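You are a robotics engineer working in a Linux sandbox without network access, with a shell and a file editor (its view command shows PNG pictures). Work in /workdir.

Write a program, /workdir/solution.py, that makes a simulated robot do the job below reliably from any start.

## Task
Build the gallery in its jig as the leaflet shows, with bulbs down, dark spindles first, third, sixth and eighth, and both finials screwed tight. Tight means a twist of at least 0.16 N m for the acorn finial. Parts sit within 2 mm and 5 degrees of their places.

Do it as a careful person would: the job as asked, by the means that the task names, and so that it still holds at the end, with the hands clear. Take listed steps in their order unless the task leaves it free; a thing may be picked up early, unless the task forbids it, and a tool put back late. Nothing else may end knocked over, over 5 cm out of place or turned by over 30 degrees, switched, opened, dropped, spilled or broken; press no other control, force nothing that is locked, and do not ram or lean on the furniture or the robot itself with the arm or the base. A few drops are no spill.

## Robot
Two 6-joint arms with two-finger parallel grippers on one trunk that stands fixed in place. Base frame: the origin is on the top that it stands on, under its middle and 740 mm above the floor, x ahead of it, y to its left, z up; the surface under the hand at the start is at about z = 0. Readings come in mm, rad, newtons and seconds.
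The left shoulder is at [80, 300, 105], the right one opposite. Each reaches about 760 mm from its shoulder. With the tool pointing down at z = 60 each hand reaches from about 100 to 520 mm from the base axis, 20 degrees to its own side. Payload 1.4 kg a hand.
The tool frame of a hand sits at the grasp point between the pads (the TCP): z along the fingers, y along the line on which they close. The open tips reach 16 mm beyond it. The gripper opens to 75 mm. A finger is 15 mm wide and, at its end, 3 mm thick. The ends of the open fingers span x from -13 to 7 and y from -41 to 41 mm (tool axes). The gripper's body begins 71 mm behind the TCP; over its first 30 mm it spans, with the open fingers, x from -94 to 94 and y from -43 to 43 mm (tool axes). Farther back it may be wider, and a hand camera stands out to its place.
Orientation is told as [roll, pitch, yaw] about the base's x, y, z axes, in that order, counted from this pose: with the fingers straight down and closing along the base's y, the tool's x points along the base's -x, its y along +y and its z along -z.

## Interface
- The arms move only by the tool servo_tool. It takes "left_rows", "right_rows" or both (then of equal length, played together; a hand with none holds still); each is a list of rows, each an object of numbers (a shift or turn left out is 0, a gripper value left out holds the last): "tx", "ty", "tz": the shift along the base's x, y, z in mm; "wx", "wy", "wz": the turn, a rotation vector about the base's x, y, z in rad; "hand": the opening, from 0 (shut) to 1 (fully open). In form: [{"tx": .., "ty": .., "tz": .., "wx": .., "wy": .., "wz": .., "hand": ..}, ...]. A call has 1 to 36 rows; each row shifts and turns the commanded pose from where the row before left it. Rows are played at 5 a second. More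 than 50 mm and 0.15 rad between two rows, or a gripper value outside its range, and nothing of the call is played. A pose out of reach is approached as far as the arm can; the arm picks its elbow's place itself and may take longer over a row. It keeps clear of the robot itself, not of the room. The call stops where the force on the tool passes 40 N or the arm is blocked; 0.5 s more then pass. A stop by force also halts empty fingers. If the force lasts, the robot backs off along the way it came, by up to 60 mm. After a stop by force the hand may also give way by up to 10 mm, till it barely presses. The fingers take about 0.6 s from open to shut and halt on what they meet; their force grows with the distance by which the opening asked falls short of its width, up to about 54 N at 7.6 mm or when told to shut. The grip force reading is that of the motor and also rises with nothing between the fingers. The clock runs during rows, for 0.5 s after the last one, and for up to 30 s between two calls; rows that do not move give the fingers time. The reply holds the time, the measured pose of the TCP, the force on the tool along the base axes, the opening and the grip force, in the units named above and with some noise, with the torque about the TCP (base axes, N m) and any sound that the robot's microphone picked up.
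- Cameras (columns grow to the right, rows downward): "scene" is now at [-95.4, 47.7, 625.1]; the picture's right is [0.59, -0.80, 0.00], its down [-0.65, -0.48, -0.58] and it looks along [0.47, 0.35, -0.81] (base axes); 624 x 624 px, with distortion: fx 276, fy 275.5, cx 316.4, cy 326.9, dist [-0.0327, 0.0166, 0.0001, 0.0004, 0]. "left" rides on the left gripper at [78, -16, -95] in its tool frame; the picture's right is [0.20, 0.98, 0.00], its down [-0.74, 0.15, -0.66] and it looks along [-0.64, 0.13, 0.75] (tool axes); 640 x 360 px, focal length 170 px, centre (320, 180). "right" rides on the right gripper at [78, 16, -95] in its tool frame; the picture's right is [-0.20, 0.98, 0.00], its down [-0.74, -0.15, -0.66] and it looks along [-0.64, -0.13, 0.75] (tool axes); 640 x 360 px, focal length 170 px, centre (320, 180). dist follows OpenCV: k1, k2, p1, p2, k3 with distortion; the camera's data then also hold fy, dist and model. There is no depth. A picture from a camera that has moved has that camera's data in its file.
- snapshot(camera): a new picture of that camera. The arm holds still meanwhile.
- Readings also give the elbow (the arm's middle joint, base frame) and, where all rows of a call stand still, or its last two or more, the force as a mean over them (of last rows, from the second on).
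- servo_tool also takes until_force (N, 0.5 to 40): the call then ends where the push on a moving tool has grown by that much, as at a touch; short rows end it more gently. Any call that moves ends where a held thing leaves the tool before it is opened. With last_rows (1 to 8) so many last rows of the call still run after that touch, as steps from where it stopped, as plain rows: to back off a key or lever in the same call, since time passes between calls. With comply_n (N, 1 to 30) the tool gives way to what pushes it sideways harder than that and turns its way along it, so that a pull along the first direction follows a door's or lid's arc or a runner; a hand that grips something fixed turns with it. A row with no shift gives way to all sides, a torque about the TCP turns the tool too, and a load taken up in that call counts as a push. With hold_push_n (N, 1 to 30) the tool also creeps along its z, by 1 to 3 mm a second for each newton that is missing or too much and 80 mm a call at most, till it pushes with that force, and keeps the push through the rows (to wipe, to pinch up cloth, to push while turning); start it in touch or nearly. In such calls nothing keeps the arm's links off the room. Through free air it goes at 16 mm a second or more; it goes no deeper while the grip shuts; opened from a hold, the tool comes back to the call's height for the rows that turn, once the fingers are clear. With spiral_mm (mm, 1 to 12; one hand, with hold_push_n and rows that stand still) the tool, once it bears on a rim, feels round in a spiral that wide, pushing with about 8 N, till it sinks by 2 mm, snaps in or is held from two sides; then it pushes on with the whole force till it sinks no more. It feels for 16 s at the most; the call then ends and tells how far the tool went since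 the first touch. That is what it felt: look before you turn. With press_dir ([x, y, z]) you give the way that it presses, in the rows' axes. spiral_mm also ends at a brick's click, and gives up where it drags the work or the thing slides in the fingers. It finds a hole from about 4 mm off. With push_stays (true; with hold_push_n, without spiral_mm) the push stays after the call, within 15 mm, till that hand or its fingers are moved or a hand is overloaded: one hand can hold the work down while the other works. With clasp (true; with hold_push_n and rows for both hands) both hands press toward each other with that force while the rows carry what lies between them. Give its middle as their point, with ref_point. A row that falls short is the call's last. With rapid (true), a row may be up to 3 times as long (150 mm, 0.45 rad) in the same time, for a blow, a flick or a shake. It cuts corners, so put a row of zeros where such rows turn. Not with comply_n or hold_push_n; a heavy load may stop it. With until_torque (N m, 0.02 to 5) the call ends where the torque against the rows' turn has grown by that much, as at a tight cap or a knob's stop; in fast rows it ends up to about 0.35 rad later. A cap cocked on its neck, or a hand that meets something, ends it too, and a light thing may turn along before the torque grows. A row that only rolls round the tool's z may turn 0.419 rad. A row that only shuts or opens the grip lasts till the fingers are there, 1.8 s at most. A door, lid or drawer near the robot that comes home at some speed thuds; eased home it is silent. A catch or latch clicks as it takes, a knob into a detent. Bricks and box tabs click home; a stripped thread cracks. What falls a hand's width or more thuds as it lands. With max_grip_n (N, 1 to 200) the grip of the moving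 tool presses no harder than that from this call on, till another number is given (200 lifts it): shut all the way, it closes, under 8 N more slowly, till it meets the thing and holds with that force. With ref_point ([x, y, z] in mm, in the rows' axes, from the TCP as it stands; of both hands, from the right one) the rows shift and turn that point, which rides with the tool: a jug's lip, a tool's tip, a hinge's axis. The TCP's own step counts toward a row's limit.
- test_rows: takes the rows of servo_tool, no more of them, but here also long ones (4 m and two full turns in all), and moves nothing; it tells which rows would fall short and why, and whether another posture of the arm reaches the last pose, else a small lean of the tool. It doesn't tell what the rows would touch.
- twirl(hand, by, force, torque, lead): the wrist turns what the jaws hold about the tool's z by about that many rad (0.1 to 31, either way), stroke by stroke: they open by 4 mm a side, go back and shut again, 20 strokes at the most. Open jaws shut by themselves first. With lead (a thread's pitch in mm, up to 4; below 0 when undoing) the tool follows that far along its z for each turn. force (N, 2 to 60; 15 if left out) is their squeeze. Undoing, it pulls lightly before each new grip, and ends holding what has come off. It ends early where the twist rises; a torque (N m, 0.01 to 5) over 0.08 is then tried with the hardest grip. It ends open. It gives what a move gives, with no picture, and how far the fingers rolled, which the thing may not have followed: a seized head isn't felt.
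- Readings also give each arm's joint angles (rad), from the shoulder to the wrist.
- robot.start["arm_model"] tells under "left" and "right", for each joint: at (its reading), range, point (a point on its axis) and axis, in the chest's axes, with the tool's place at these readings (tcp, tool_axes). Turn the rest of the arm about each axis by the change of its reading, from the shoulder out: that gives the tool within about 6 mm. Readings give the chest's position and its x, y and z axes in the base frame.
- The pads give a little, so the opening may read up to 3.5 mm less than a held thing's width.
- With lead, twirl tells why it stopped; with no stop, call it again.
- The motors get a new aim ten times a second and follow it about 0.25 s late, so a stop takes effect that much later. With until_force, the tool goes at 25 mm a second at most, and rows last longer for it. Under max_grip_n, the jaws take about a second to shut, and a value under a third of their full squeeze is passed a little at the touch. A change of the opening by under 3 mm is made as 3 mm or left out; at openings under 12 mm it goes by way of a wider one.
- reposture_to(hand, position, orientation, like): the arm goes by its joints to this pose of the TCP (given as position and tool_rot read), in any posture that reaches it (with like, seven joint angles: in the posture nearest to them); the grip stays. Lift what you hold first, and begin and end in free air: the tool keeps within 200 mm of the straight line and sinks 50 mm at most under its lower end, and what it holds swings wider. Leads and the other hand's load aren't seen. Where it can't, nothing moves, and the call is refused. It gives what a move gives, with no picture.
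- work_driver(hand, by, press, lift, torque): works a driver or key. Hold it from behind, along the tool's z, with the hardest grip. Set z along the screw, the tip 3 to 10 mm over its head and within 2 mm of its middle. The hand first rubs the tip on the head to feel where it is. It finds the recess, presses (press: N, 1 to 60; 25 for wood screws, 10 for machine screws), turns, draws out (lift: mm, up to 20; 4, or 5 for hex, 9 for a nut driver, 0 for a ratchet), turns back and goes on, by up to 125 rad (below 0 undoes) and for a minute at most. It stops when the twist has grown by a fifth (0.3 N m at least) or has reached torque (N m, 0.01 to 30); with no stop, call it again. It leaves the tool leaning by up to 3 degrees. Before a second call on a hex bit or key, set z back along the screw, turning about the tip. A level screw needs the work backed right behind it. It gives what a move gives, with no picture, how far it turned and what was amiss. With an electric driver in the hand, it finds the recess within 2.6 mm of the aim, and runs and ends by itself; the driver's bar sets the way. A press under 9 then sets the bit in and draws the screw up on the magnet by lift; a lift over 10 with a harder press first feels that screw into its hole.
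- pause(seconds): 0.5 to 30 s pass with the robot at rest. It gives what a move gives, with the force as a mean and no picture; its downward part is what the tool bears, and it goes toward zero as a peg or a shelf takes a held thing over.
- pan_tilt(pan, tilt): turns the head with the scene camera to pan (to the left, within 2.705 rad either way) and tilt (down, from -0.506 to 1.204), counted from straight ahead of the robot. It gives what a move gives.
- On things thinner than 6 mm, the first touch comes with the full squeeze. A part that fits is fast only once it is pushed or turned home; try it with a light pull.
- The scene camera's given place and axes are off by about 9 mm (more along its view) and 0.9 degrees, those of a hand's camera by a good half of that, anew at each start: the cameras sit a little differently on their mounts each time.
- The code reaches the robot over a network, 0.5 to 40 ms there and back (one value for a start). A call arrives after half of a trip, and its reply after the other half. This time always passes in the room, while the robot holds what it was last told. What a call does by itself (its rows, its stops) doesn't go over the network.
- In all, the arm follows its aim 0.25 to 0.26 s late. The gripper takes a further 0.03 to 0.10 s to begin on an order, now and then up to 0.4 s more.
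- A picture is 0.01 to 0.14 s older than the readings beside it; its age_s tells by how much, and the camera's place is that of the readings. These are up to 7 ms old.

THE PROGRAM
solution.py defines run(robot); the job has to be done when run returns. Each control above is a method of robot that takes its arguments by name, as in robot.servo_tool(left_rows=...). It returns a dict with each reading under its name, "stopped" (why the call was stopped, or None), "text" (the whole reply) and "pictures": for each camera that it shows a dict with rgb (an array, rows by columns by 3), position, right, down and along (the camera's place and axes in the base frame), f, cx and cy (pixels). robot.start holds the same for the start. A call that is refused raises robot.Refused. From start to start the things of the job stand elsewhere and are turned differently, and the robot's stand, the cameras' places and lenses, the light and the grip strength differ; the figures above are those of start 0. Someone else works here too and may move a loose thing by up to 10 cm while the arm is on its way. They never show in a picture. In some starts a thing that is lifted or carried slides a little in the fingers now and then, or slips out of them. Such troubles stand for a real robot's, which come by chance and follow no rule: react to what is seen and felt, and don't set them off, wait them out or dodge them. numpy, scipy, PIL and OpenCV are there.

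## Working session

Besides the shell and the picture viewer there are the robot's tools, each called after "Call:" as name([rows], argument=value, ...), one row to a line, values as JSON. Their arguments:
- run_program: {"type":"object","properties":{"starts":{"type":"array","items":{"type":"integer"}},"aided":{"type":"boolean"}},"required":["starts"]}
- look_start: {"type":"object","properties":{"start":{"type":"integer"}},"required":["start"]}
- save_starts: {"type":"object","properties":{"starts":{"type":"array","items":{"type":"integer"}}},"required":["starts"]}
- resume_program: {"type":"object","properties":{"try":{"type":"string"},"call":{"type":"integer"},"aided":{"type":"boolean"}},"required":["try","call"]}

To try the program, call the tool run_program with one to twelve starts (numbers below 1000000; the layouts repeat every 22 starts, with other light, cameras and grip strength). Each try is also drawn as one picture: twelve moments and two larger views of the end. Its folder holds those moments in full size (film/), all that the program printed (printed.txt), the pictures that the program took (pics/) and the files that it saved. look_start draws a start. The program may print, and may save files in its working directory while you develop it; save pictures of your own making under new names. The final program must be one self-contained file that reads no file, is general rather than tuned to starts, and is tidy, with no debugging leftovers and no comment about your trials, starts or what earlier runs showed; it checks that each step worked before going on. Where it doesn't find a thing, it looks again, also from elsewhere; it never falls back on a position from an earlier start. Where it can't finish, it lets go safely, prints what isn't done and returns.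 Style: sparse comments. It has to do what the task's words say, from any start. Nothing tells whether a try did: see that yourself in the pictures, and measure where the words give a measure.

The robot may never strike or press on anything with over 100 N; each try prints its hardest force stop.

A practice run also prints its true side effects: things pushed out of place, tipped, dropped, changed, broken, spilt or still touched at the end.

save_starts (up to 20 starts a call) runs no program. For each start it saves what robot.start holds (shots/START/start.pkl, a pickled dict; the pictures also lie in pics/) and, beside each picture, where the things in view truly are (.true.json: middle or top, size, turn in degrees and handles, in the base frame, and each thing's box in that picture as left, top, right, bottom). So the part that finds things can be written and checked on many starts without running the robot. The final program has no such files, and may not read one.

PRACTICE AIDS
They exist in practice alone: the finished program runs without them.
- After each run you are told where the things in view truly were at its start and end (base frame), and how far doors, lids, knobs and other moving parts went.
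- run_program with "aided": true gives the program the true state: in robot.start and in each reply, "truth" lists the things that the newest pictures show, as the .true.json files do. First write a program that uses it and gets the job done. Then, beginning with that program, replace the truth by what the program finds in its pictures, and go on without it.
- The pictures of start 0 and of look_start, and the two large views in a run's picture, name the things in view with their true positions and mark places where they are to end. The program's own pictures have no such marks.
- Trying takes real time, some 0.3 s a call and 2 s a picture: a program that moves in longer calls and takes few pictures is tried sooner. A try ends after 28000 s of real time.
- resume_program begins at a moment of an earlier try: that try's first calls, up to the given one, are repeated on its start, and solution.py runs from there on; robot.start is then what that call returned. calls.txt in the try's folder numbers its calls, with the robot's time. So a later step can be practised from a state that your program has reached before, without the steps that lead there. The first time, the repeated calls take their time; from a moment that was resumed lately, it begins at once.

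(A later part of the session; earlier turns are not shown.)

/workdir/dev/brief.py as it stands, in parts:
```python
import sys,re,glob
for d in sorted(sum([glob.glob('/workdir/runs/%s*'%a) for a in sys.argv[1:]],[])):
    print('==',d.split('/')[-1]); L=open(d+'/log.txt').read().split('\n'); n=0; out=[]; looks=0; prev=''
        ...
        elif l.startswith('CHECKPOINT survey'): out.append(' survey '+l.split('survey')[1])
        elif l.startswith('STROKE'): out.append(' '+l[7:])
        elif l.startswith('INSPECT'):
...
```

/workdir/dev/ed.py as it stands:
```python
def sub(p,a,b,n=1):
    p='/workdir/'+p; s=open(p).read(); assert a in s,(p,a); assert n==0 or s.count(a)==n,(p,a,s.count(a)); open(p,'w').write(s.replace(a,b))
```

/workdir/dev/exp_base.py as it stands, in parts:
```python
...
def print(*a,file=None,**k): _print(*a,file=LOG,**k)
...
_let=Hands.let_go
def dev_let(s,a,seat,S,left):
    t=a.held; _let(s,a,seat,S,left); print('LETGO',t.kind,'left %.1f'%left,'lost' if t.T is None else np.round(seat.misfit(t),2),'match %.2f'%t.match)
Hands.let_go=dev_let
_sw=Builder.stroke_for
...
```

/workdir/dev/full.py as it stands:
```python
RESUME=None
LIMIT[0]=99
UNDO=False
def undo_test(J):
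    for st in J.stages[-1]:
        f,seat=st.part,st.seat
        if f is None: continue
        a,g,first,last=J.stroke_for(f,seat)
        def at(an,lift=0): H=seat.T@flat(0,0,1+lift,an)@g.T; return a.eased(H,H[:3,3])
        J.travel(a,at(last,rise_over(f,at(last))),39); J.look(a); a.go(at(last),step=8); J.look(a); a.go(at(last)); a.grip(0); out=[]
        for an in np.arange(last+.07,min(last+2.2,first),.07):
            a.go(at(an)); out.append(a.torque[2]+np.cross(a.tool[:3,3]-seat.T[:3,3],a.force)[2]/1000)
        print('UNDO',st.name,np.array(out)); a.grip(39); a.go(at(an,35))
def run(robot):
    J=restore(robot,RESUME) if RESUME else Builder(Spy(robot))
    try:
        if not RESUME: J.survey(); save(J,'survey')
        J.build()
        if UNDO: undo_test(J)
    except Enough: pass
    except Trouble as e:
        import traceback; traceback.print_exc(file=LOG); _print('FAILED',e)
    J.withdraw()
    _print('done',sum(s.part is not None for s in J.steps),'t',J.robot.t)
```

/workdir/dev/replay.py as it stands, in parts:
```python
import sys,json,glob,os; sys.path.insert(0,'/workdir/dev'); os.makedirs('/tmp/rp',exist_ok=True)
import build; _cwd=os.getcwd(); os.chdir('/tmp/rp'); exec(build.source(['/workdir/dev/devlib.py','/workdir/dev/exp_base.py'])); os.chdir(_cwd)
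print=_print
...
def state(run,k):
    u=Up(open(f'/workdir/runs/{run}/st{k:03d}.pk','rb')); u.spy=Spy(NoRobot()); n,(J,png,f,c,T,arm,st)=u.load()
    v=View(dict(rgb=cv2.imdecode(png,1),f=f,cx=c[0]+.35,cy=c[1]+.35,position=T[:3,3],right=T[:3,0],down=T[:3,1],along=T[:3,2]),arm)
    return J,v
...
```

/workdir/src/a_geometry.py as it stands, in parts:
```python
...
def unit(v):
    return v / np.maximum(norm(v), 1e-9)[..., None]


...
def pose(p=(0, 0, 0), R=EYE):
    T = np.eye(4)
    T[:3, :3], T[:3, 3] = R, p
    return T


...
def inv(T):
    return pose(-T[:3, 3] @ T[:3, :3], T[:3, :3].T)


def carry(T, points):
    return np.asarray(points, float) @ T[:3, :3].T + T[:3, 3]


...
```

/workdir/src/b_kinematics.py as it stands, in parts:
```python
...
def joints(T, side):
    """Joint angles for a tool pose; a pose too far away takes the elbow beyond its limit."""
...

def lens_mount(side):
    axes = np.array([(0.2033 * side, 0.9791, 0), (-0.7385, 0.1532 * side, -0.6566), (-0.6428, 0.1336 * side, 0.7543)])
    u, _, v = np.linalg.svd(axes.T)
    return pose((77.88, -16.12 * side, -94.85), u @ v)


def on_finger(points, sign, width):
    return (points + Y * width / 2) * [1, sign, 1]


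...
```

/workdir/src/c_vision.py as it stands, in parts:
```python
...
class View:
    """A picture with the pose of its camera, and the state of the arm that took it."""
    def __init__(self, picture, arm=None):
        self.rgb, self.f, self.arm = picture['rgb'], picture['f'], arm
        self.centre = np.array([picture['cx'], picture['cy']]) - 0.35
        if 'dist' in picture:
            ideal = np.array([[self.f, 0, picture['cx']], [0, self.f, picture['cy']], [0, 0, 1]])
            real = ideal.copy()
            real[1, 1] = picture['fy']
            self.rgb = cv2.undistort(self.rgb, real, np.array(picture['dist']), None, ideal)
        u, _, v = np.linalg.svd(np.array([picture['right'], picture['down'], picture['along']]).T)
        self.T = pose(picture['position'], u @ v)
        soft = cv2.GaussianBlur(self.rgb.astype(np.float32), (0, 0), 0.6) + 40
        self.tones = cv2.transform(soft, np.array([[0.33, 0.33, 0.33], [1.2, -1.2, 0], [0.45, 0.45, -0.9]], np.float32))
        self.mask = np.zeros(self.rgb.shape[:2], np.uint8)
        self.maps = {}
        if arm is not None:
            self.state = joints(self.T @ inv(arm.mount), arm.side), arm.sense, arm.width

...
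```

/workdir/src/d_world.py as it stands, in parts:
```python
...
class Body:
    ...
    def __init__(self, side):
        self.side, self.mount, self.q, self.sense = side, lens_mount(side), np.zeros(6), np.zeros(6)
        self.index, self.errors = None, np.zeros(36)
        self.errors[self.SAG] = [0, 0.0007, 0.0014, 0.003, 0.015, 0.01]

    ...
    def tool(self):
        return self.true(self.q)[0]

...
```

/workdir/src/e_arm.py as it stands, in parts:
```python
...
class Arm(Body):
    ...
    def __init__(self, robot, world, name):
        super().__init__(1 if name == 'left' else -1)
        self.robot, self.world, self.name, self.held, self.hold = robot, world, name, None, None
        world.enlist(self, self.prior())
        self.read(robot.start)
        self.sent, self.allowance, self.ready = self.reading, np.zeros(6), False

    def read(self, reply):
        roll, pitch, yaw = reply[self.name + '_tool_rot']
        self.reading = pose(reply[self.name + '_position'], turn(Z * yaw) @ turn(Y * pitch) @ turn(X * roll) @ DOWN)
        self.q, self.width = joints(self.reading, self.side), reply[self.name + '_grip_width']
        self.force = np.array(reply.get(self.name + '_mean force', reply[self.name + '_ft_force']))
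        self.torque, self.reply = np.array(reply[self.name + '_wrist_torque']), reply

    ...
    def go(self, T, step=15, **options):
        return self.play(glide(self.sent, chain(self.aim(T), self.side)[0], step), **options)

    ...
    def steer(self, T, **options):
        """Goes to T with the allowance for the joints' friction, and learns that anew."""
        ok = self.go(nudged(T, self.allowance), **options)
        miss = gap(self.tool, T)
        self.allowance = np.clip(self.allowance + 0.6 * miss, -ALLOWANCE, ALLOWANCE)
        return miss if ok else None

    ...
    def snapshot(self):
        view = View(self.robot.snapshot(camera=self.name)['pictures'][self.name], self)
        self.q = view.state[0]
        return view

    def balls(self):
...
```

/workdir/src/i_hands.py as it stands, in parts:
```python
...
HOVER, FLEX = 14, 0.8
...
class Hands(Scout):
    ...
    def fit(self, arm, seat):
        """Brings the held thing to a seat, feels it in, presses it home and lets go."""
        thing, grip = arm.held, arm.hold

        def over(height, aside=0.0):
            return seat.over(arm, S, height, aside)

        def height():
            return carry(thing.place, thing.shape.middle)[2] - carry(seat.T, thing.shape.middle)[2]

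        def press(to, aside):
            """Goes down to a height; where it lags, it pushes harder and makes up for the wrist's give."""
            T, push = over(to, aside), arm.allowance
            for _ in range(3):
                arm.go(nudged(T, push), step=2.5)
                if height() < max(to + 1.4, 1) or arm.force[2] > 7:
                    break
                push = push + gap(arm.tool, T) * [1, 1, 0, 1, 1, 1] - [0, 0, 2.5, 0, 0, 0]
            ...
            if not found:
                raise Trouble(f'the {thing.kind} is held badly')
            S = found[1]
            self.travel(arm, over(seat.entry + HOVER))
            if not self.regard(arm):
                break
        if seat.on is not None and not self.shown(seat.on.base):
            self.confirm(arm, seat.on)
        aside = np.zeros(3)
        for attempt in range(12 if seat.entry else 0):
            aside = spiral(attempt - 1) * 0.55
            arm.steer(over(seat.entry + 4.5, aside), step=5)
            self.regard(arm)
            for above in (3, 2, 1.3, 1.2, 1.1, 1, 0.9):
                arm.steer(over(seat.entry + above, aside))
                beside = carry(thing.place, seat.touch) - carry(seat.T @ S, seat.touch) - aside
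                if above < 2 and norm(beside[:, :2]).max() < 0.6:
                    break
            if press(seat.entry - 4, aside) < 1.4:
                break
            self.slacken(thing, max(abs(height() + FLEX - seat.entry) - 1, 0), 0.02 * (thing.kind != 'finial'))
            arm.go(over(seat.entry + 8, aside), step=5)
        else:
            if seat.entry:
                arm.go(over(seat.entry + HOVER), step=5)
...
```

```bash
cd /workdir; cat > /tmp/e4.py <<'EOF'
exec(open('/workdir/dev/ed.py').read())
P='src/c_vision.py'
sub(P,"self.state = joints(self.T @ inv(arm.mount), arm.side), arm.sense, arm.width","self.state = arm.q, arm.sense, arm.width")
P='src/e_arm.py'
sub(P,'''        view = View(self.robot.snapshot(camera=self.name)['pictures'][self.name], self)
        self.q = view.state[0]
        return view
''','''        return View(self.robot.snapshot(camera=self.name)['pictures'][self.name], self)
''')
sub(P,'''        self.read(robot.start)
''','''        self.read(robot.start)
        self.mount = inv(self.reading) @ View(robot.start['pictures'][name]).T
''')
P='src/d_world.py'
sub(P,"self.side, self.mount, self.q, self.sense = side, lens_mount(side), np.zeros(6), np.zeros(6)","self.side, self.mount, self.q, self.sense = side, pose(), np.zeros(6), np.zeros(6)")
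P='src/b_kinematics.py'
s=open('/workdir/'+P).read(); i=s.index('def lens_mount'); j=s.index('def on_finger'); open('/workdir/'+P,'w').write(s[:i]+s[j:])
P='src/i_hands.py'
sub(P,'''        thing, grip = arm.held, arm.hold

        def over(height, aside=0.0):
            return seat.over(arm, S, height, aside)

        def height():
            return carry(thing.place, thing.shape.middle)[2] - carry(seat.T, thing.shape.middle)[2]
''','''        thing, grip, bias = arm.held, arm.hold, 0.0

        def over(height, aside=0.0):
            return seat.over(arm, S, height + bias, aside)

        def height():
            return carry(thing.place, thing.shape.middle)[2] - carry(seat.T, thing.shape.middle)[2] - bias
''')
sub(P,'''        aside = np.zeros(3)
        for attempt''','''        if 0 < seat.entry < 5:
            # So shallow an entry can only be told from a touch on the rim beside it.
            aside = unit(arm.tool[:3, 1] * [1, 1, 0]) * 6.5
            arm.steer(over(seat.entry + 4.5, aside), step=5)
            bias = np.clip(press(seat.entry - 4, aside) - 4 + FLEX, -2, 4)
            arm.go(over(seat.entry + 8, aside), step=5)
        aside = np.zeros(3)
        for attempt''')
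sub(P,"for above in (3, 2, 1.3, 1.2, 1.1, 1, 0.9):","for above in (3, 2, 1.8, 1.7, 1.6, 1.5):")
sub(P,"if above < 2 and norm","if above < 3 and norm")
P='dev/exp_base.py'
sub(P,"def dev_let(s,a,seat,S,left):\n    t=a.held;","def dev_let(s,a,seat,S,left):\n    print('BIAS %.1f'%sys._getframe(1).f_locals['bias']) if sys._getframe(1).f_locals['bias'] else 0\n    t=a.held;")
sub('dev/brief.py',"        elif l.startswith('STROKE')","        elif l.startswith('BIAS'): out.append(' b'+l[5:])\n        elif l.startswith('STROKE')")
EOF
python /tmp/e4.py && grep -n "lens_mount" src/*.py dev/exp_base.py dev/mock.py dev/replay.py dev/devlib.py; python dev/build.py devlib.py exp_base.py full.py && python dev/mock.py 0 12 2>&1 | cut -c1-170 | grep -v "direct\|INSPECT\|^\["; f=runs/036_start106/log.txt; grep -n "PICK\|CHECKPOINT survey" $f | cut -c1-150 | head -40; tail -22 $f | cut -c1-200
```

```text
===== 0
BIAS -2.0
STROKE left tilt 0 span 4.05
PLAN finial [430. 756.  14.] lean 90 left tilt -100 cost 4.5 z [ 0.25  0.18 -0.95] yz -0.26 STOP [ 18. 659.  14.] [1. 0. 0.] 2.8s
BIAS -2.0
STROKE left tilt 0 span 3.30
time 818 calls 556 looks 107
===== 12
BIAS -2.0
STROKE left tilt 30 span 2.25
BIAS -2.0
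STROKE left tilt 0 span 3.75
time 787 calls 556 looks 109
1:PICK leaflet [484. 332. 133.] axis [-0. -1.  0.] lean 0 rating 0.86 90 100 94 90 68 100 91 100 6.1s
2:PICK foot rail [224. 550.  62.] axis [-1.  0. -0.] lean 0 rating 0.88 83 92 73 81 89 99 91 6.1s
3:PICK top rail [271. 747.  17.] axis [-0. -1. -0.] lean 0 rating 0.86 80 93 94 85 82 88 6.0s
4:PICK board [225. 645.   4.] axis [-1.  0. -0.] lean 0 rating 0.83 96 0 100 100 91 93 71 78 6.5s
5:PICK post [107. 659.  39.] axis [ 0.   -0.01  1.  ] lean 0 rating 0.83 74 80 96 91 8.2s
9:PICK post [109. 659.  39.] axis [-0.  0.  1.] lean 0 rating 0.86 70 80 96 92 95 94 84 5.3s
10:PICK post [597. 884.  12.] axis [-0.01  1.   -0.01] lean 91 rating 0.61 67 72 72 86 73 53 47 40 9.6s
14:PICK post [599. 897.  12.] axis [-0.01 -1.    0.02] lean 89 rating 0.54 71 61 72 61 69 59 40 40 38 41 54 8.8s
15:PICK post [ 595. -293.   12.] axis [-0.01 -1.   -0.  ] lean 90 rating 0.59 52 65 67 36 77 9.7s
19:PICK post [ 594. -261.   12.] axis [-0.14 -0.99  0.  ] lean 90 rating 0.56 65 68 67 50 63 48 50 40 7.9s
20:PICK post [ 393. -357.   16.] axis [0.99 0.1  0.04] lean 88 rating 0.58 61 62 41 69 64 67 10.2s
24:PICK post [ 385. -369.   12.] axis [-1.   -0.06 -0.01] lean 90 rating 0.52 76 61 69 47 65 59 46 42 41 9.5s
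25:PICK post [ 418. -354.   20.] axis [-0.98 -0.18 -0.02] lean 91 rating 0.54 30 46 59 53 50 64 65 54 59 11.9s
29:PICK post [ 395. -371.   12.] axis [1.   0.05 0.  ] lean 90 rating 0.46 58 69 34 58 50 52 41 40 38 65 43 37 11.8s
30:PICK post [594. 796.  12.] axis [-0.1   0.99  0.  ] lean 90 rating 0.58 66 67 66 51 67 38 6.9s
34:PICK post [591. 796.  12.] axis [-0.14  0.99  0.  ] lean 90 rating 0.52 66 63 68 54 69 50 32 37 38 7.9s
35:PICK post [ 596. -280.   12.] axis [ 0.04  1.   -0.01] lean 91 rating 0.61 58 66 72 26 73 7.3s
39:PICK post [ 594. -274.   12.] axis [ 0.07  1.   -0.02] lean 91 rating 0.56 57 66 68 36 74 49 50 47 6.3s
40:PICK post [ 390. -356.   18.] axis [ 0.97 -0.25 -0.03] lean 91 rating 0.49 50 77 67 38 68 0 7.4s
44:PICK post [ 413. -369.   12.] axis [ 1.   -0.01  0.01] lean 90 rating 0.52 61 48 61 45 59 54 61 53 41 8.8s
45:PICK post [419. 573.  12.] axis [ 1. -0.  0.] lean 90 rating 0.57 51 71 62 64 51 75 48 9.7s
49:PICK post [423. 602.  12.] axis [ 1.   -0.1  -0.01] lean 90 rating 0.66 51 46 48 88 77 83 78 79 57 58 9.1s
50:PICK finial [361. 713.  25.] axis [-0.01 -0.    1.  ] lean 1 rating 0.92 90 96 91 96 96 94 13.3s
54:PICK finial [361. 713.  25.] axis [-0.01 -0.    1.  ] lean 1 rating 0.93 93 97 91 96 96 96 95 93 91 11.8s
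55:PICK finial [351. 771.  25.] axis [-0.01 -0.    1.  ] lean 0 rating 0.91 90 94 88 92 92 92 94 94 91 14.2s
59:PICK finial [351. 771.  25.] axis [-0.01 -0.    1.  ] lean 1 rating 0.92 91 95 89 90 95 91 97 93 94 91 96 91 12.7s
60:CHECKPOINT survey call 120 t 384
223:PICK post [151. 702.  39.] axis [-0.   -0.01  1.  ] lean 0 rating 0.83 89 92 75 80 4.6s
227:PICK post [151. 702.  39.] axis [-0. -0.  1.] lean 0 rating 0.86 90 94 76 81 91 81 93 3.5s
   screw [891] az 3.32 twist 0.145 prev excess -0.012 z -0.43 lift -1.5 [ 1.3 -3.9  2. ] 26.5 tips 4.7
   screw [892] az 3.10 twist 0.277 prev excess 0.067 z -0.48 lift -1.5 [ 2.4 -2.7  2.9] 26.5 tips 4.7
   screw [893] az 3.01 twist 0.339 prev excess 0.193 z -0.51 lift -1.4 [ 3.6 -0.1  0.4] 26.5 tips 5.0
   screw [894] az 2.94 twist 0.318 prev excess 0.276 z -0.53 lift -1.5 [ 2.5 -1.9  0.4] 26.2 tips 4.9
   screw [895] az 2.87 twist 0.389 prev excess 0.255 z -0.54 lift -1.5 [ 1.2 -1.7 -0.3] 25.8 tips 5.3
  look 148 [898] t1407 [-0.1 -0.3 -0.  -0.6  0.6 -2.7] ji99 to67 fi69 st93 le74 
CHECKPOINT finial 1 call 898 t 1407
  look 149 [901] t1413 [ 0.5  0.5 -0.3  1.4  1.2  1.7] ji82 fo84 to63 po40 fi77 sp83 sp56 sp80 sp82 sp84 sp85 le100 bo83 
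  look 150 [903] t1416 [ 0.1  0.3  0.1  0.1 -0.7  2. ] ji85 fo77 to66 po65 po63 fi94 fi71 st95 sp95 sp87 sp85 sp93 sp92 sp88 sp75 sp76 le73 bo93 
VERIFY spindle True 0.76
  look 151 [905] t1418 [ 0.2  0.1 -0.1  0.2  0.7 -2.7] ji73 fo87 to71 po35 po62 fi78 fi93 st94 sp95 sp88 sp85 sp93 sp79 sp87 sp80 sp69 le91 bo95 
VERIFY spindle True 0.80
  look 152 [907] t1421 [ 0.6  0.5 -0.3  0.5  1.2  0.8] ji82 fo92 to81 po68 fi85 sp82 sp82 sp53 sp88 le100 bo89 
VERIFY spindle True 0.82
  look 153 [910] t1425 [ 0.1  0.2  0.1  0.2 -0.5 -3. ] ji84 fo87 to68 po60 fi72 st98 sp90 sp70 sp80 sp85 sp80 sp93 sp78 sp76 le69 bo91 
  look 154 [912] t1427 [ 0.   0.2 -0.1  1.8  0.4  0.1] ji95 fo93 to83 po77 fi66 st97 sp67 sp100 sp52 le100 
VERIFY post True 0.77
  look 155 [915] t1432 [ 0.7  0.4 -0.4 -0.5  0.7 -1.3] ji83 fo83 to80 po64 fi85 sp63 sp76 sp78 le100 bo100 
  look 156 [917] t1435 [ 0.4  0.  -0.6  0.1  0.2  0.4] ji83 fo84 to71 po54 po80 fi66 fi75 st93 sp78 sp87 sp91 sp87 sp99 sp50 sp100 sp88 le97 bo83 
  look 157 [919] t1439 [-0.1  0.5  0.1  0.7  1.   1.1] ji95 to62 fi90 le62 bo77 
VERIFY post True 0.00
INSPECT fl 0.8 0.4 | s1 0.4 0.0 | s2 0.4 -0.3 | s3 0.3 -0.6 | s4 0.4 -0.5 | s5 0.2 -0.5 | s6 0.1 -0.6 | s7 0.2 -0.5 | s8 0.2 -0.5 | e1 0.7 0.3 | e2 0.3 -0.0 | tl 0.6 -0.4 | f1 0.9 0.2 | f2 0.4 0.7
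```

```bash
cd /workdir; ls; ls src dev; wc -l src/*.py solution.py; cat dev/full.py
```

```text
dev
ov001.jpg
ov002.jpg
ov003.jpg
ov004.jpg
ov005.jpg
ov006.jpg
ov007.jpg
pics
runs
shots
solution.py
src
st001.pk
st002.pk
st003.pk
st004.pk
st005.pk
st006.pk
st007.pk
start0
dev:
ba0.py
base0.py
brief.py
build.py
col.py
cover.py
dbg1.py
det.py
det2.py
det3.py
det4.py
det5.py
det6.py
devlib.py
drops.py
ed.py
err0.py
err1.py
exp1.py
exp10.py
exp11.py
exp12.py
exp2.py
exp3.py
exp4.py
exp5.py
exp6.py
exp7.py
exp8.py
exp9.py
exp_base.py
exp_hunt.py
fing0.py
full.py
geo0.py
kin0.py
leaf.py
maps.py
mock.py
mont.py
off1.py
replay.py
vis0.py
zoom.py

src:
a_geometry.py
b_kinematics.py
c_vision.py
d_world.py
e_arm.py
f_planner.py
g_search.py
h_scout.py
i_hands.py
j_builder.py
z_run.py
   242 src/a_geometry.py
   117 src/b_kinematics.py
   194 src/c_vision.py
   243 src/d_world.py
   128 src/e_arm.py
   169 src/f_planner.py
   153 src/g_search.py
   191 src/h_scout.py
   327 src/i_hands.py
   194 src/j_builder.py
    11 src/z_run.py
  2127 solution.py
  4096 total
RESUME=None
LIMIT[0]=99
UNDO=False
def undo_test(J):
    for st in J.stages[-1]:
        f,seat=st.part,st.seat
        if f is None: continue
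        a,g,first,last=J.stroke_for(f,seat)
        def at(an,lift=0): H=seat.T@flat(0,0,1+lift,an)@g.T; return a.eased(H,H[:3,3])
        J.travel(a,at(last,rise_over(f,at(last))),39); J.look(a); a.go(at(last),step=8); J.look(a); a.go(at(last)); a.grip(0); out=[]
        for an in np.arange(last+.07,min(last+2.2,first),.07):
            a.go(at(an)); out.append(a.torque[2]+np.cross(a.tool[:3,3]-seat.T[:3,3],a.force)[2]/1000)
        print('UNDO',st.name,np.array(out)); a.grip(39); a.go(at(an,35))
def run(robot):
    J=restore(robot,RESUME) if RESUME else Builder(Spy(robot))
    try:
        if not RESUME: J.survey(); save(J,'survey')
        J.build()
        if UNDO: undo_test(J)
    except Enough: pass
    except Trouble as e:
        import traceback; traceback.print_exc(file=LOG); _print('FAILED',e)
    J.withdraw()
    _print('done',sum(s.part is not None for s in J.steps),'t',J.robot.t)
```

```bash
cd /workdir; cat src/a_geometry.py src/b_kinematics.py
```

```text
"""Builds the spindle gallery in its jig. Lengths are in mm, angles in rad."""
from contextlib import suppress
from functools import lru_cache
from itertools import product

import cv2
import numpy as np

EYE = np.eye(3)
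X, Y, Z = EYE


# ---------------------------------------------------------------- poses

def dot(a, b):
    return np.einsum('...i,...i', a, b)


def norm(v):
    return np.sqrt(dot(v, v))


def unit(v):
    return v / np.maximum(norm(v), 1e-9)[..., None]


def turn(w):
    return cv2.Rodrigues(np.array(w, float))[0]


def pose(p=(0, 0, 0), R=EYE):
    T = np.eye(4)
    T[:3, :3], T[:3, 3] = R, p
    return T


def spin(w):
    return pose(R=turn(w))


def flat(x, y, z, yaw=0.0):
    return pose((x, y, z), turn(Z * yaw))


def inv(T):
    return pose(-T[:3, 3] @ T[:3, :3], T[:3, :3].T)


def carry(T, points):
    return np.asarray(points, float) @ T[:3, :3].T + T[:3, 3]


def shifted(T, by):
    return pose(T[:3, 3] + by, T[:3, :3])


def nudged(T, twist):
    return pose(T[:3, 3] + twist[:3], turn(twist[3:]) @ T[:3, :3])


def about(point, w):
    R = turn(w)
    return pose(point - R @ point, R)


def gap(A, B):
    """The twist that nudges A to B."""
    return np.r_[B[:3, 3] - A[:3, 3], cv2.Rodrigues(B[:3, :3] @ A[:3, :3].T)[0].ravel()]


def lever(r):
    """Moves a twist to a point that lies r away."""
    M = np.eye(6)
    M[:3, 3:] = [[0, r[2], -r[1]], [-r[2], 0, r[0]], [r[1], -r[0], 0]]
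    return M


def both(R):
    return np.kron(np.eye(2), R)


def swing(a, b):
    """The shortest turn from direction a to direction b."""
    c = np.cross(a, b)
    return turn(unit(c) * np.arctan2(norm(c), np.dot(a, b)))


def lean(T):
    return np.arccos(np.clip(T[2, 2], -1, 1))


def heading(v):
    return np.arctan2(v[1], v[0])


# ---------------------------------------------------------------- shapes

class Shape:
    """Boxes and turned profiles, with the edges that a camera sees of them."""
    RIM, HOLE, CREASE, UNSEEN = range(4)
    WEIGHT = np.array([1, 1, 0.35, 0], np.float32)

    def __init__(self, boxes=(), blocks=(), lathes=(), holes=(), lines=(), drums=(), bulk=(), step=6.0):
        self.boxes = [np.array(b, float) for b in (*boxes, *blocks)]
        self.lathes = [(x * X + y * Y, np.array(profile, float)) for x, y, profile in lathes]
        self.step, marks, bands = step, [], []
        for box, i, a, b in product(self.boxes[:len(boxes)], range(3), (0, 1), (0, 1)):
            j, k = (i + 1) % 3, (i + 2) % 3
            ends = box.copy()
            ends[:, j], ends[:, k] = box[a, j], box[b, k]
            marks += self.line(*ends, EYE[j] * (2 * a - 1), EYE[k] * (2 * b - 1))
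        for line in lines:
            marks += self.line(*np.array(line, float))
        for x, y, z, r, up in holes:
            marks += self.ring(np.array([x, y, z]), r, (0, up), (0, up), self.HOLE)
        for centre, profile in self.lathes:
            steps = np.diff(profile, axis=0)
            normals = unit(steps[:, ::-1] * [1, -1])
            for i, n in enumerate(normals):
                bend = np.linalg.det(normals[i - 1:i + 1]) if i else 0
                if bend > 0.3:
                    kind = self.CREASE if bend > 0.85 else self.UNSEEN
                    marks += self.ring(centre + Z * profile[i, 1], profile[i, 0], normals[i - 1], n, kind)
                count = int(np.ceil(norm(steps[i]) / 3)) if n[0] > 0.2 else 0
                bands += [[*centre[:2], *(profile[i] + steps[i] * (k + 0.5) / count), *n] for k in range(count)]
        self.marks, self.bands = np.array(marks).reshape(-1, 13), np.array(bands).reshape(-1, 6)
        self.solids = np.array([[*b.mean(0), *(b[1] - b[0]) / 2, 0] for b in self.boxes + list(np.array(bulk))]
                               + [[x, y, (lo + hi) / 2, r, r, (hi - lo) / 2, 1] for x, y, r, lo, hi in drums])
        rounds = [(x, y, z, r) for x, y, r, lo, hi in drums for z in np.linspace(lo, hi, int((hi - lo) / 10) + 2)]
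        self.cloud = np.array([m[:3] for m in marks] + [
            (x + r * np.cos(a), y + r * np.sin(a), z) for x, y, z, r in rounds for a in np.arange(6) * np.pi / 3])
        self.count = int(np.where(self.marks[:, 12] == self.UNSEEN, 0.4, 1).sum()) + 2 * len(bands)
        self.middle = (self.cloud.min(0) + self.cloud.max(0)) / 2
        self.radius = norm(self.cloud - self.middle).max()

    def line(self, p, q, a, b):
        length = norm(q - p)
        count = int(max(1, min(length, 9 * np.sqrt(length)) / self.step))
        return [[*(p + (q - p) * (k + 0.5) / count), *unit(q - p), *a, *b, self.CREASE] for k in range(count)]

    def ring(self, centre, r, a, b, kind):
        count = int(np.clip(r * 2.2, 10, 24))
        sense = a[1] if kind == self.HOLE else 1
        spokes = [turn(Z * (k + 0.5) * 2 * np.pi / count)[:, 0] for k in range(count)]
        return [[*(centre + r * e), *np.cross(Z, e) * sense, *(a[0] * e + a[1] * Z), *(b[0] * e + b[1] * Z), kind]
                for e in spokes]

    def edges(self, eye, every=1):
        """For one eye or many: edge points, the normals of their sight planes, and their kinds."""
        eye, marks = eye[..., None, :], self.marks[::every].astype(eye.dtype)
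        points, tangent, a, b = np.split(marks[:, :12], 4, axis=1)
        sight, rim = unit(eye - points), marks[:, 12] != self.HOLE
        fa, fb, normal = dot(sight, a), dot(sight, b), unit(np.cross(tangent, sight))
        normal[rim & (dot(normal, a + b) < 0)] *= -1
        kind = np.where(np.minimum(fa, fb) > 0, marks[:, 12].astype(int), self.RIM)
        kind[np.maximum(fa, fb) < np.where(rim, 0.08, 0.25)] = self.UNSEEN
        out = [(points + 0 * sight, normal, kind)]
        x, y, r, z, nr, nz = self.bands[::every].astype(eye.dtype).T
        ex, ey, ez = eye[..., 0] - x, eye[..., 1] - y, eye[..., 2] - z
        c = (nr * r - nz * ez) / (nr * np.hypot(ex, ey) + 1e-9)
        for side in (-1, 1):
            f = np.arctan2(ey, ex) + side * np.arccos(np.clip(c, -1, 1))
            u, v = np.cos(f), np.sin(f)
            out.append((np.stack([x + r * u, y + r * v, z + 0 * f], -1), np.stack([nr * u, nr * v, nz + 0 * f], -1),
                        np.where(np.abs(c) < 0.95, self.RIM, self.UNSEEN)))
        return [np.concatenate(part, eye.ndim - 2) for part in zip(*out)]

    def hides(self, eye, points, grow=-0.25):
        far, ray = norm(points - eye) - 0.5, unit(points - eye)
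        ray[np.abs(ray) < 1e-9] = 1e-9
        hidden = np.zeros(len(points), bool)
        for lo, hi in self.boxes:
            a, b = (lo - grow - eye) / ray, (hi + grow - eye) / ray
            enter, leave = np.minimum(a, b).max(1), np.maximum(a, b).min(1)
            hidden |= (enter < leave) & (enter < far) & (leave > 0)
        for centre, profile in self.lathes:
            e, level = eye - centre, ray[:, 0] ** 2 + ray[:, 1] ** 2
            mid = -(ray[:, :2] @ e[:2]) / level
            half = np.sqrt(np.maximum(((profile[:, 0].max() + grow) ** 2 - e[:2] @ e[:2]) / level + mid ** 2, 0))
            a, b = (profile[0, 1] - grow - e[2]) / ray[:, 2], (profile[-1, 1] + grow - e[2]) / ray[:, 2]
            enter = np.maximum(np.maximum(mid - half, np.minimum(a, b)), 0)
            leave = np.minimum(np.minimum(mid + half, np.maximum(a, b)), far)
            i = np.nonzero(enter < leave)[0]
            if len(i):
                depth = enter[i, None] + (leave - enter)[i, None] * np.linspace(0.02, 0.98, 14)
                p = e + depth[..., None] * ray[i, None]
                wall = np.interp(p[..., 2], profile[1:-1, 1], profile[1:-1, 0]) + grow
                hidden[i] |= (norm(p[..., :2]) < wall).any(1)
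        return hidden


JIG_TOP, BOARD_TOP, RACK_TOP = 26.0, 9.0, 21.0
FOOT_HIGH, TOP_HIGH, POST_HIGH, ROD_HIGH, TENON = 20.0, 16.0, 60.0, 106.0, 9.0
HOLES = (np.arange(8) - 3.5) * 28
RODS = (-127.0, 127.0)
RACK_HOLES = list(product((-100, -45, 10, 65), (0, 75)))


def slab(x, y, lo, hi):
    return (-x, -y, lo), (x, y, hi)


def jig_shape():
    top, inner, outer, tip, end, back = 34.5, 18.4, 31.3, 109.5, 145.5, 158.5
    blocks, lines = [], []
    for s, t in product((-1, 1), (-1, 1)):
        for a, b in (((tip, inner), (back, outer)), ((end, 0), (back, inner))):
            blocks.append(np.sort([(s * a[0], t * a[1], JIG_TOP), (s * b[0], t * b[1], top)], axis=0))
        path = np.array([(end, 0), (end, inner), (tip, inner), (tip, outer), (back, outer), (back, 0)]) * [s, t]
        for a, b, n in zip(path, path[1:], (-s * X, -t * Y, -s * X, t * Y, s * X)):
            lines += [((*a, top), (*b, top), n, Z), ((*a, JIG_TOP), (*b, JIG_TOP), n, -Z)]
    return Shape(boxes=[slab(back, 100, 0, JIG_TOP)], blocks=blocks, lines=lines)


def leaflet_shape():
    corners = np.array([(-210, -96, 2), (210, -96, 2), (210, 42, 264), (-210, 42, 264)], float)
    face = unit(np.cross(X, corners[2] - corners[1]))
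    lines = [(a, b, face, 0.1 * unit(np.cross(b - a, face)) - face) for a, b in zip(corners, np.roll(corners, -1, 0))]
    return Shape(lines=lines, bulk=[((-212, 23 * k - 98, 0), (212, 96, 44 * k + 46)) for k in range(6)], step=9)


BOARD = slab(164.7, 144.7, 0, BOARD_TOP)
ROD = [(0, 20), (2.7, 20), (2.7, 105.5), (0, 105.5)]
SPINDLE = [(0, 0), (3.9, 0), (3.9, 9), (7.3, 9.01), (7.3, 13.8), (4.4, 17.8), (8.1, 23.6), (8.1, 31.6), (6.4, 42),
           (4.7, 49), (6.2, 54.5), (6.9, 58.7), (6.9, 68.9), (3.9, 68.91), (3.9, 77.3), (0, 77.3)]
POST = [(0, 0), (11.7, 0), (11.7, 12.4), (9.3, 15), (9.7, 30), (9.3, 45), (11.7, 47.6), (11.7, 59.8), (0, 59.8)]
FINIAL = [(0, 0), (12, 0), (13.7, 1.8), (13.7, 13.6), (10.8, 15.3), (11.3, 19), (9.7, 24), (6, 28.3), (0, 31.7)]
SHAPES = {
    'jig': jig_shape(),
    'leaflet': leaflet_shape(),
    'board': Shape(boxes=[BOARD], step=9),
    'stand': Shape(boxes=[BOARD] + [((-124.6, y - 16, BOARD_TOP), (90, y + 16, RACK_TOP)) for y in (0, 75)], step=8),
    'foot rail': Shape(boxes=[slab(144.9, 17.6, 0, 19.7)], lathes=[(x, 0, ROD) for x in RODS],
                       holes=[(x, 0, FOOT_HIGH, 4.1, 1) for x in HOLES], drums=[(x, 0, 3, 20, ROD_HIGH) for x in RODS]),
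    'top rail': Shape(boxes=[slab(144.7, 14.4, 0, 15.7)], holes=[(x, 0, TOP_HIGH, 3, 1) for x in RODS]),
    'spindle': Shape(lathes=[(0, 0, SPINDLE)], drums=[(0, 0, 4.2, 0, 78), (0, 0, 7.3, 9, 69), (0, 0, 8.5, 22, 38)]),
    'post': Shape(lathes=[(0, 0, POST)], holes=[(0, 0, POST_HIGH, 3, 1), (0, 0, 0, 3, -1)], drums=[(0, 0, 12, 0, 60)]),
    'finial': Shape(lathes=[(0, 0, FINIAL)], holes=[(0, 0, 0, 3, -1)],
                    drums=[(0, 0, 14, 0, 15), (0, 0, 11.5, 15, 24), (0, 0, 7, 24, 32)]),
}


# ---------------------------------------------------------------- arm geometry

LOW = np.array([-2.583, -1.535, 0.4, -1.535, 0.035, -2.059])
HIGH = np.array([3.019, 2.059, 3.054, 1.535, 3.106, 2.059])
SHOULDER, UPPER, FORE, CRANK, WRIST = np.array([20.0, 0, 105]), 264.0, 245.0, 60.0, 74.0
TOOL = np.array([44.0, 0, 166.3])
MASSES = np.array([1.47, 0.98, 0.47, 0.4, 0.7])
DOWN = np.diag([-1.0, 1, -1])

# A finger's corners in the tool frame, y counted outward from its gripping face.
FINGER_TIP = np.array([(3.6, -0.6, 16), (6.0, 2.5, 16), (-2.2, 0, 16), (-2.2, 3, 16), (-16.8, 0.2, 0.5), (-16.8, 5, 0.5),
                       (6.5, 7.5, -12.8), (6.5, 1, -12.8), (-28.4, 1, -12.8), (-28.4, 7.5, -12.8)])
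FINGER_ROOT = np.vstack([FINGER_TIP[-4:], [(6.6, 23.5, -51), (6.5, 3.2, -51), (8, 25, -72), (8, 3, -72),
                                           (-69.7, 3.8, -60), (-69.7, 24, -60)]])
FINGER_FRONT = np.array([(6.04, 2.53, 15.87), (6.5, 7.48, -12.75), (6.65, 23.5, -51)])
FINGER_BACK = np.array([(-2.23, 0.03, 16), (-16.8, 0.22, 0.47), (-51, 2.5, -38.8)])
FINGER_INNER = np.array([(3.58, -0.58, 15.86), (6.46, 3.16, -51)])
PALM = np.array(list(product((-94, 8), (-48, 48), (-60, -125))), float)
FULL_OPEN = 75.0


def base_of(side):
    return np.array([60.0, 300 * side, 0])


def chain(q, side):
    """The tool's pose, and a point and a direction on each joint's axis."""
    R = turn(Z * -side * q[0])
    points, axes = [base_of(side)], [Z * -side]
    for link, angle in zip((SHOULDER, UPPER * Z, FORE * Z - CRANK * X), q[1:4]):
        points.append(points[-1] + R @ link)
        axes.append(R[:, 1])
        R = R @ turn(Y * angle)
    points += [points[-1] + WRIST * R[:, 2]] * 2
    axes.append(-side * R[:, 0])
    R = R @ turn(X * -side * (q[4] - np.pi / 2))
    axes.append(-side * R[:, 2])
    R = R @ turn(Z * -side * q[5])
    return pose(points[-1] + R @ TOOL, R), np.array(points), np.array(axes)


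def joints(T, side):
    """Joint angles for a tool pose; a pose too far away takes the elbow beyond its limit."""
    w = T[:3, 3] - T[:3, :3] @ TOOL - base_of(side)
    M = turn(Z * -heading(w)) @ T[:3, :3]
    pitch, yaw = np.arctan2(M[0, 2], M[2, 2]), np.arcsin(np.clip(-M[1, 2], -1, 1))
    pitch = (pitch + 1) % (2 * np.pi) - 1
    N = turn(X * -yaw) @ turn(Y * -pitch) @ M
    x = np.hypot(w[0], w[1]) - SHOULDER[0] - WRIST * np.sin(pitch)
    z = w[2] - SHOULDER[2] - WRIST * np.cos(pitch)
    fore = np.hypot(FORE, CRANK)
    c = (x * x + z * z - UPPER ** 2 - fore ** 2) / (2 * UPPER * fore)
    bend = np.arccos(np.clip(c, -1, 0.987))
    q1 = np.arctan2(x, z) - np.arctan2(fore * np.sin(bend), UPPER + fore * np.cos(bend))
    q2, beyond = bend + np.arctan2(CRANK, FORE), max(np.hypot(x, z) - 514.6, 0) / 100
    return np.array([-side * heading(w), q1, q2 - beyond, pitch - q1 - q2, np.pi / 2 - side * yaw, -side * heading(N[:, 0])])


def outward(T, side):
    """The level direction from the arm's base to its wrist."""
    return unit((T[:3, 3] - T[:3, :3] @ TOOL - base_of(side)) * [1, 1, 0])


def overhang(q):
    """How far the wrist lies ahead of the base's axis."""
    upper, fore, wrist = np.cumsum(q[1:4])
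    return SHOULDER[0] + UPPER * np.sin(upper) + FORE * np.sin(fore) - CRANK * np.cos(fore) + WRIST * np.sin(wrist)


def leeway(q):
    return min((q - LOW).min(), (HIGH - q).min(), (overhang(q) - 30) / 300)


def gravity(T, points, axes):
    """The torque of the arm's own weight on each joint, in N m."""
    centres = np.vstack([(points[1:4] + points[2:5]) / 2, points[4] + 20 * T[:3, 2], carry(T, (-40, 0, -85))])
    out = np.zeros(6)
    for j in range(1, 6):
        arm = MASSES[j - 1:] @ (centres[j - 1:] - points[j])
        out[j] = 9.81e-3 * (axes[j, 1] * arm[0] - axes[j, 0] * arm[1])
    return out


def on_finger(points, sign, width):
    return (points + Y * width / 2) * [1, sign, 1]


@lru_cache(None)
def hand_balls(side, width):
    """Balls (x, y, z, radius) in the tool frame that cover the fingers and the body."""
    finger = []
    for z in (14.5, 11, 7, 3, -2, -7, -13, -20, -28, -37, -47, -58):
        thick = np.interp(-z, (-16, 12.8, 51), (3, 7.5, 23.5))
        back = np.interp(-z, (-16, -0.5, 60), (-5, -18, -70)) + thick / 2
        front = 7 - thick / 2
        finger += [(x, thick / 2, z, thick * 0.55) for x in np.linspace(back, front, int((front - back) / thick * 1.3) + 2)]
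    finger = np.array(finger)
    fingers = np.vstack([np.c_[on_finger(finger[:, :3], sign, width), finger[:, 3]] for sign in (-1, 1)])
    body = [(x, y, z, 17) for x in np.linspace(-80, -5, 5) for y in (-32, -11, 11, 32) for z in (-76, -98)]
    body += [(78, -16 * side, -97, 23), (50, -10 * side, -108, 18), (25, -5 * side, -112, 18)]
    body += [(-44, 0, z, 38) for z in (-125, -150, -175)]
    return fingers, np.array(body, float)


def elbow_room(T, points, side):
    """How far the hand keeps from its own upper arm."""
    balls = np.vstack(hand_balls(side, round(FULL_OPEN)))
    v, along = carry(T, balls[:, :3]) - points[1], unit(points[2] - points[1])
    return (norm(v - np.outer(np.clip(v @ along, 0, UPPER), along)) - balls[:, 3]).min() - 56


def arm_balls(points, axes, side):
    links = [points[k] + (points[k + 1] - points[k]) * f for k in (2, 3) for f in (0, 0.25, 0.5, 0.75)]
    motor = [points[4] + side * axes[4] * d for d in (35, 65)]
    return np.array(links + motor), np.array([45] * 8 + [36] * 2)
```

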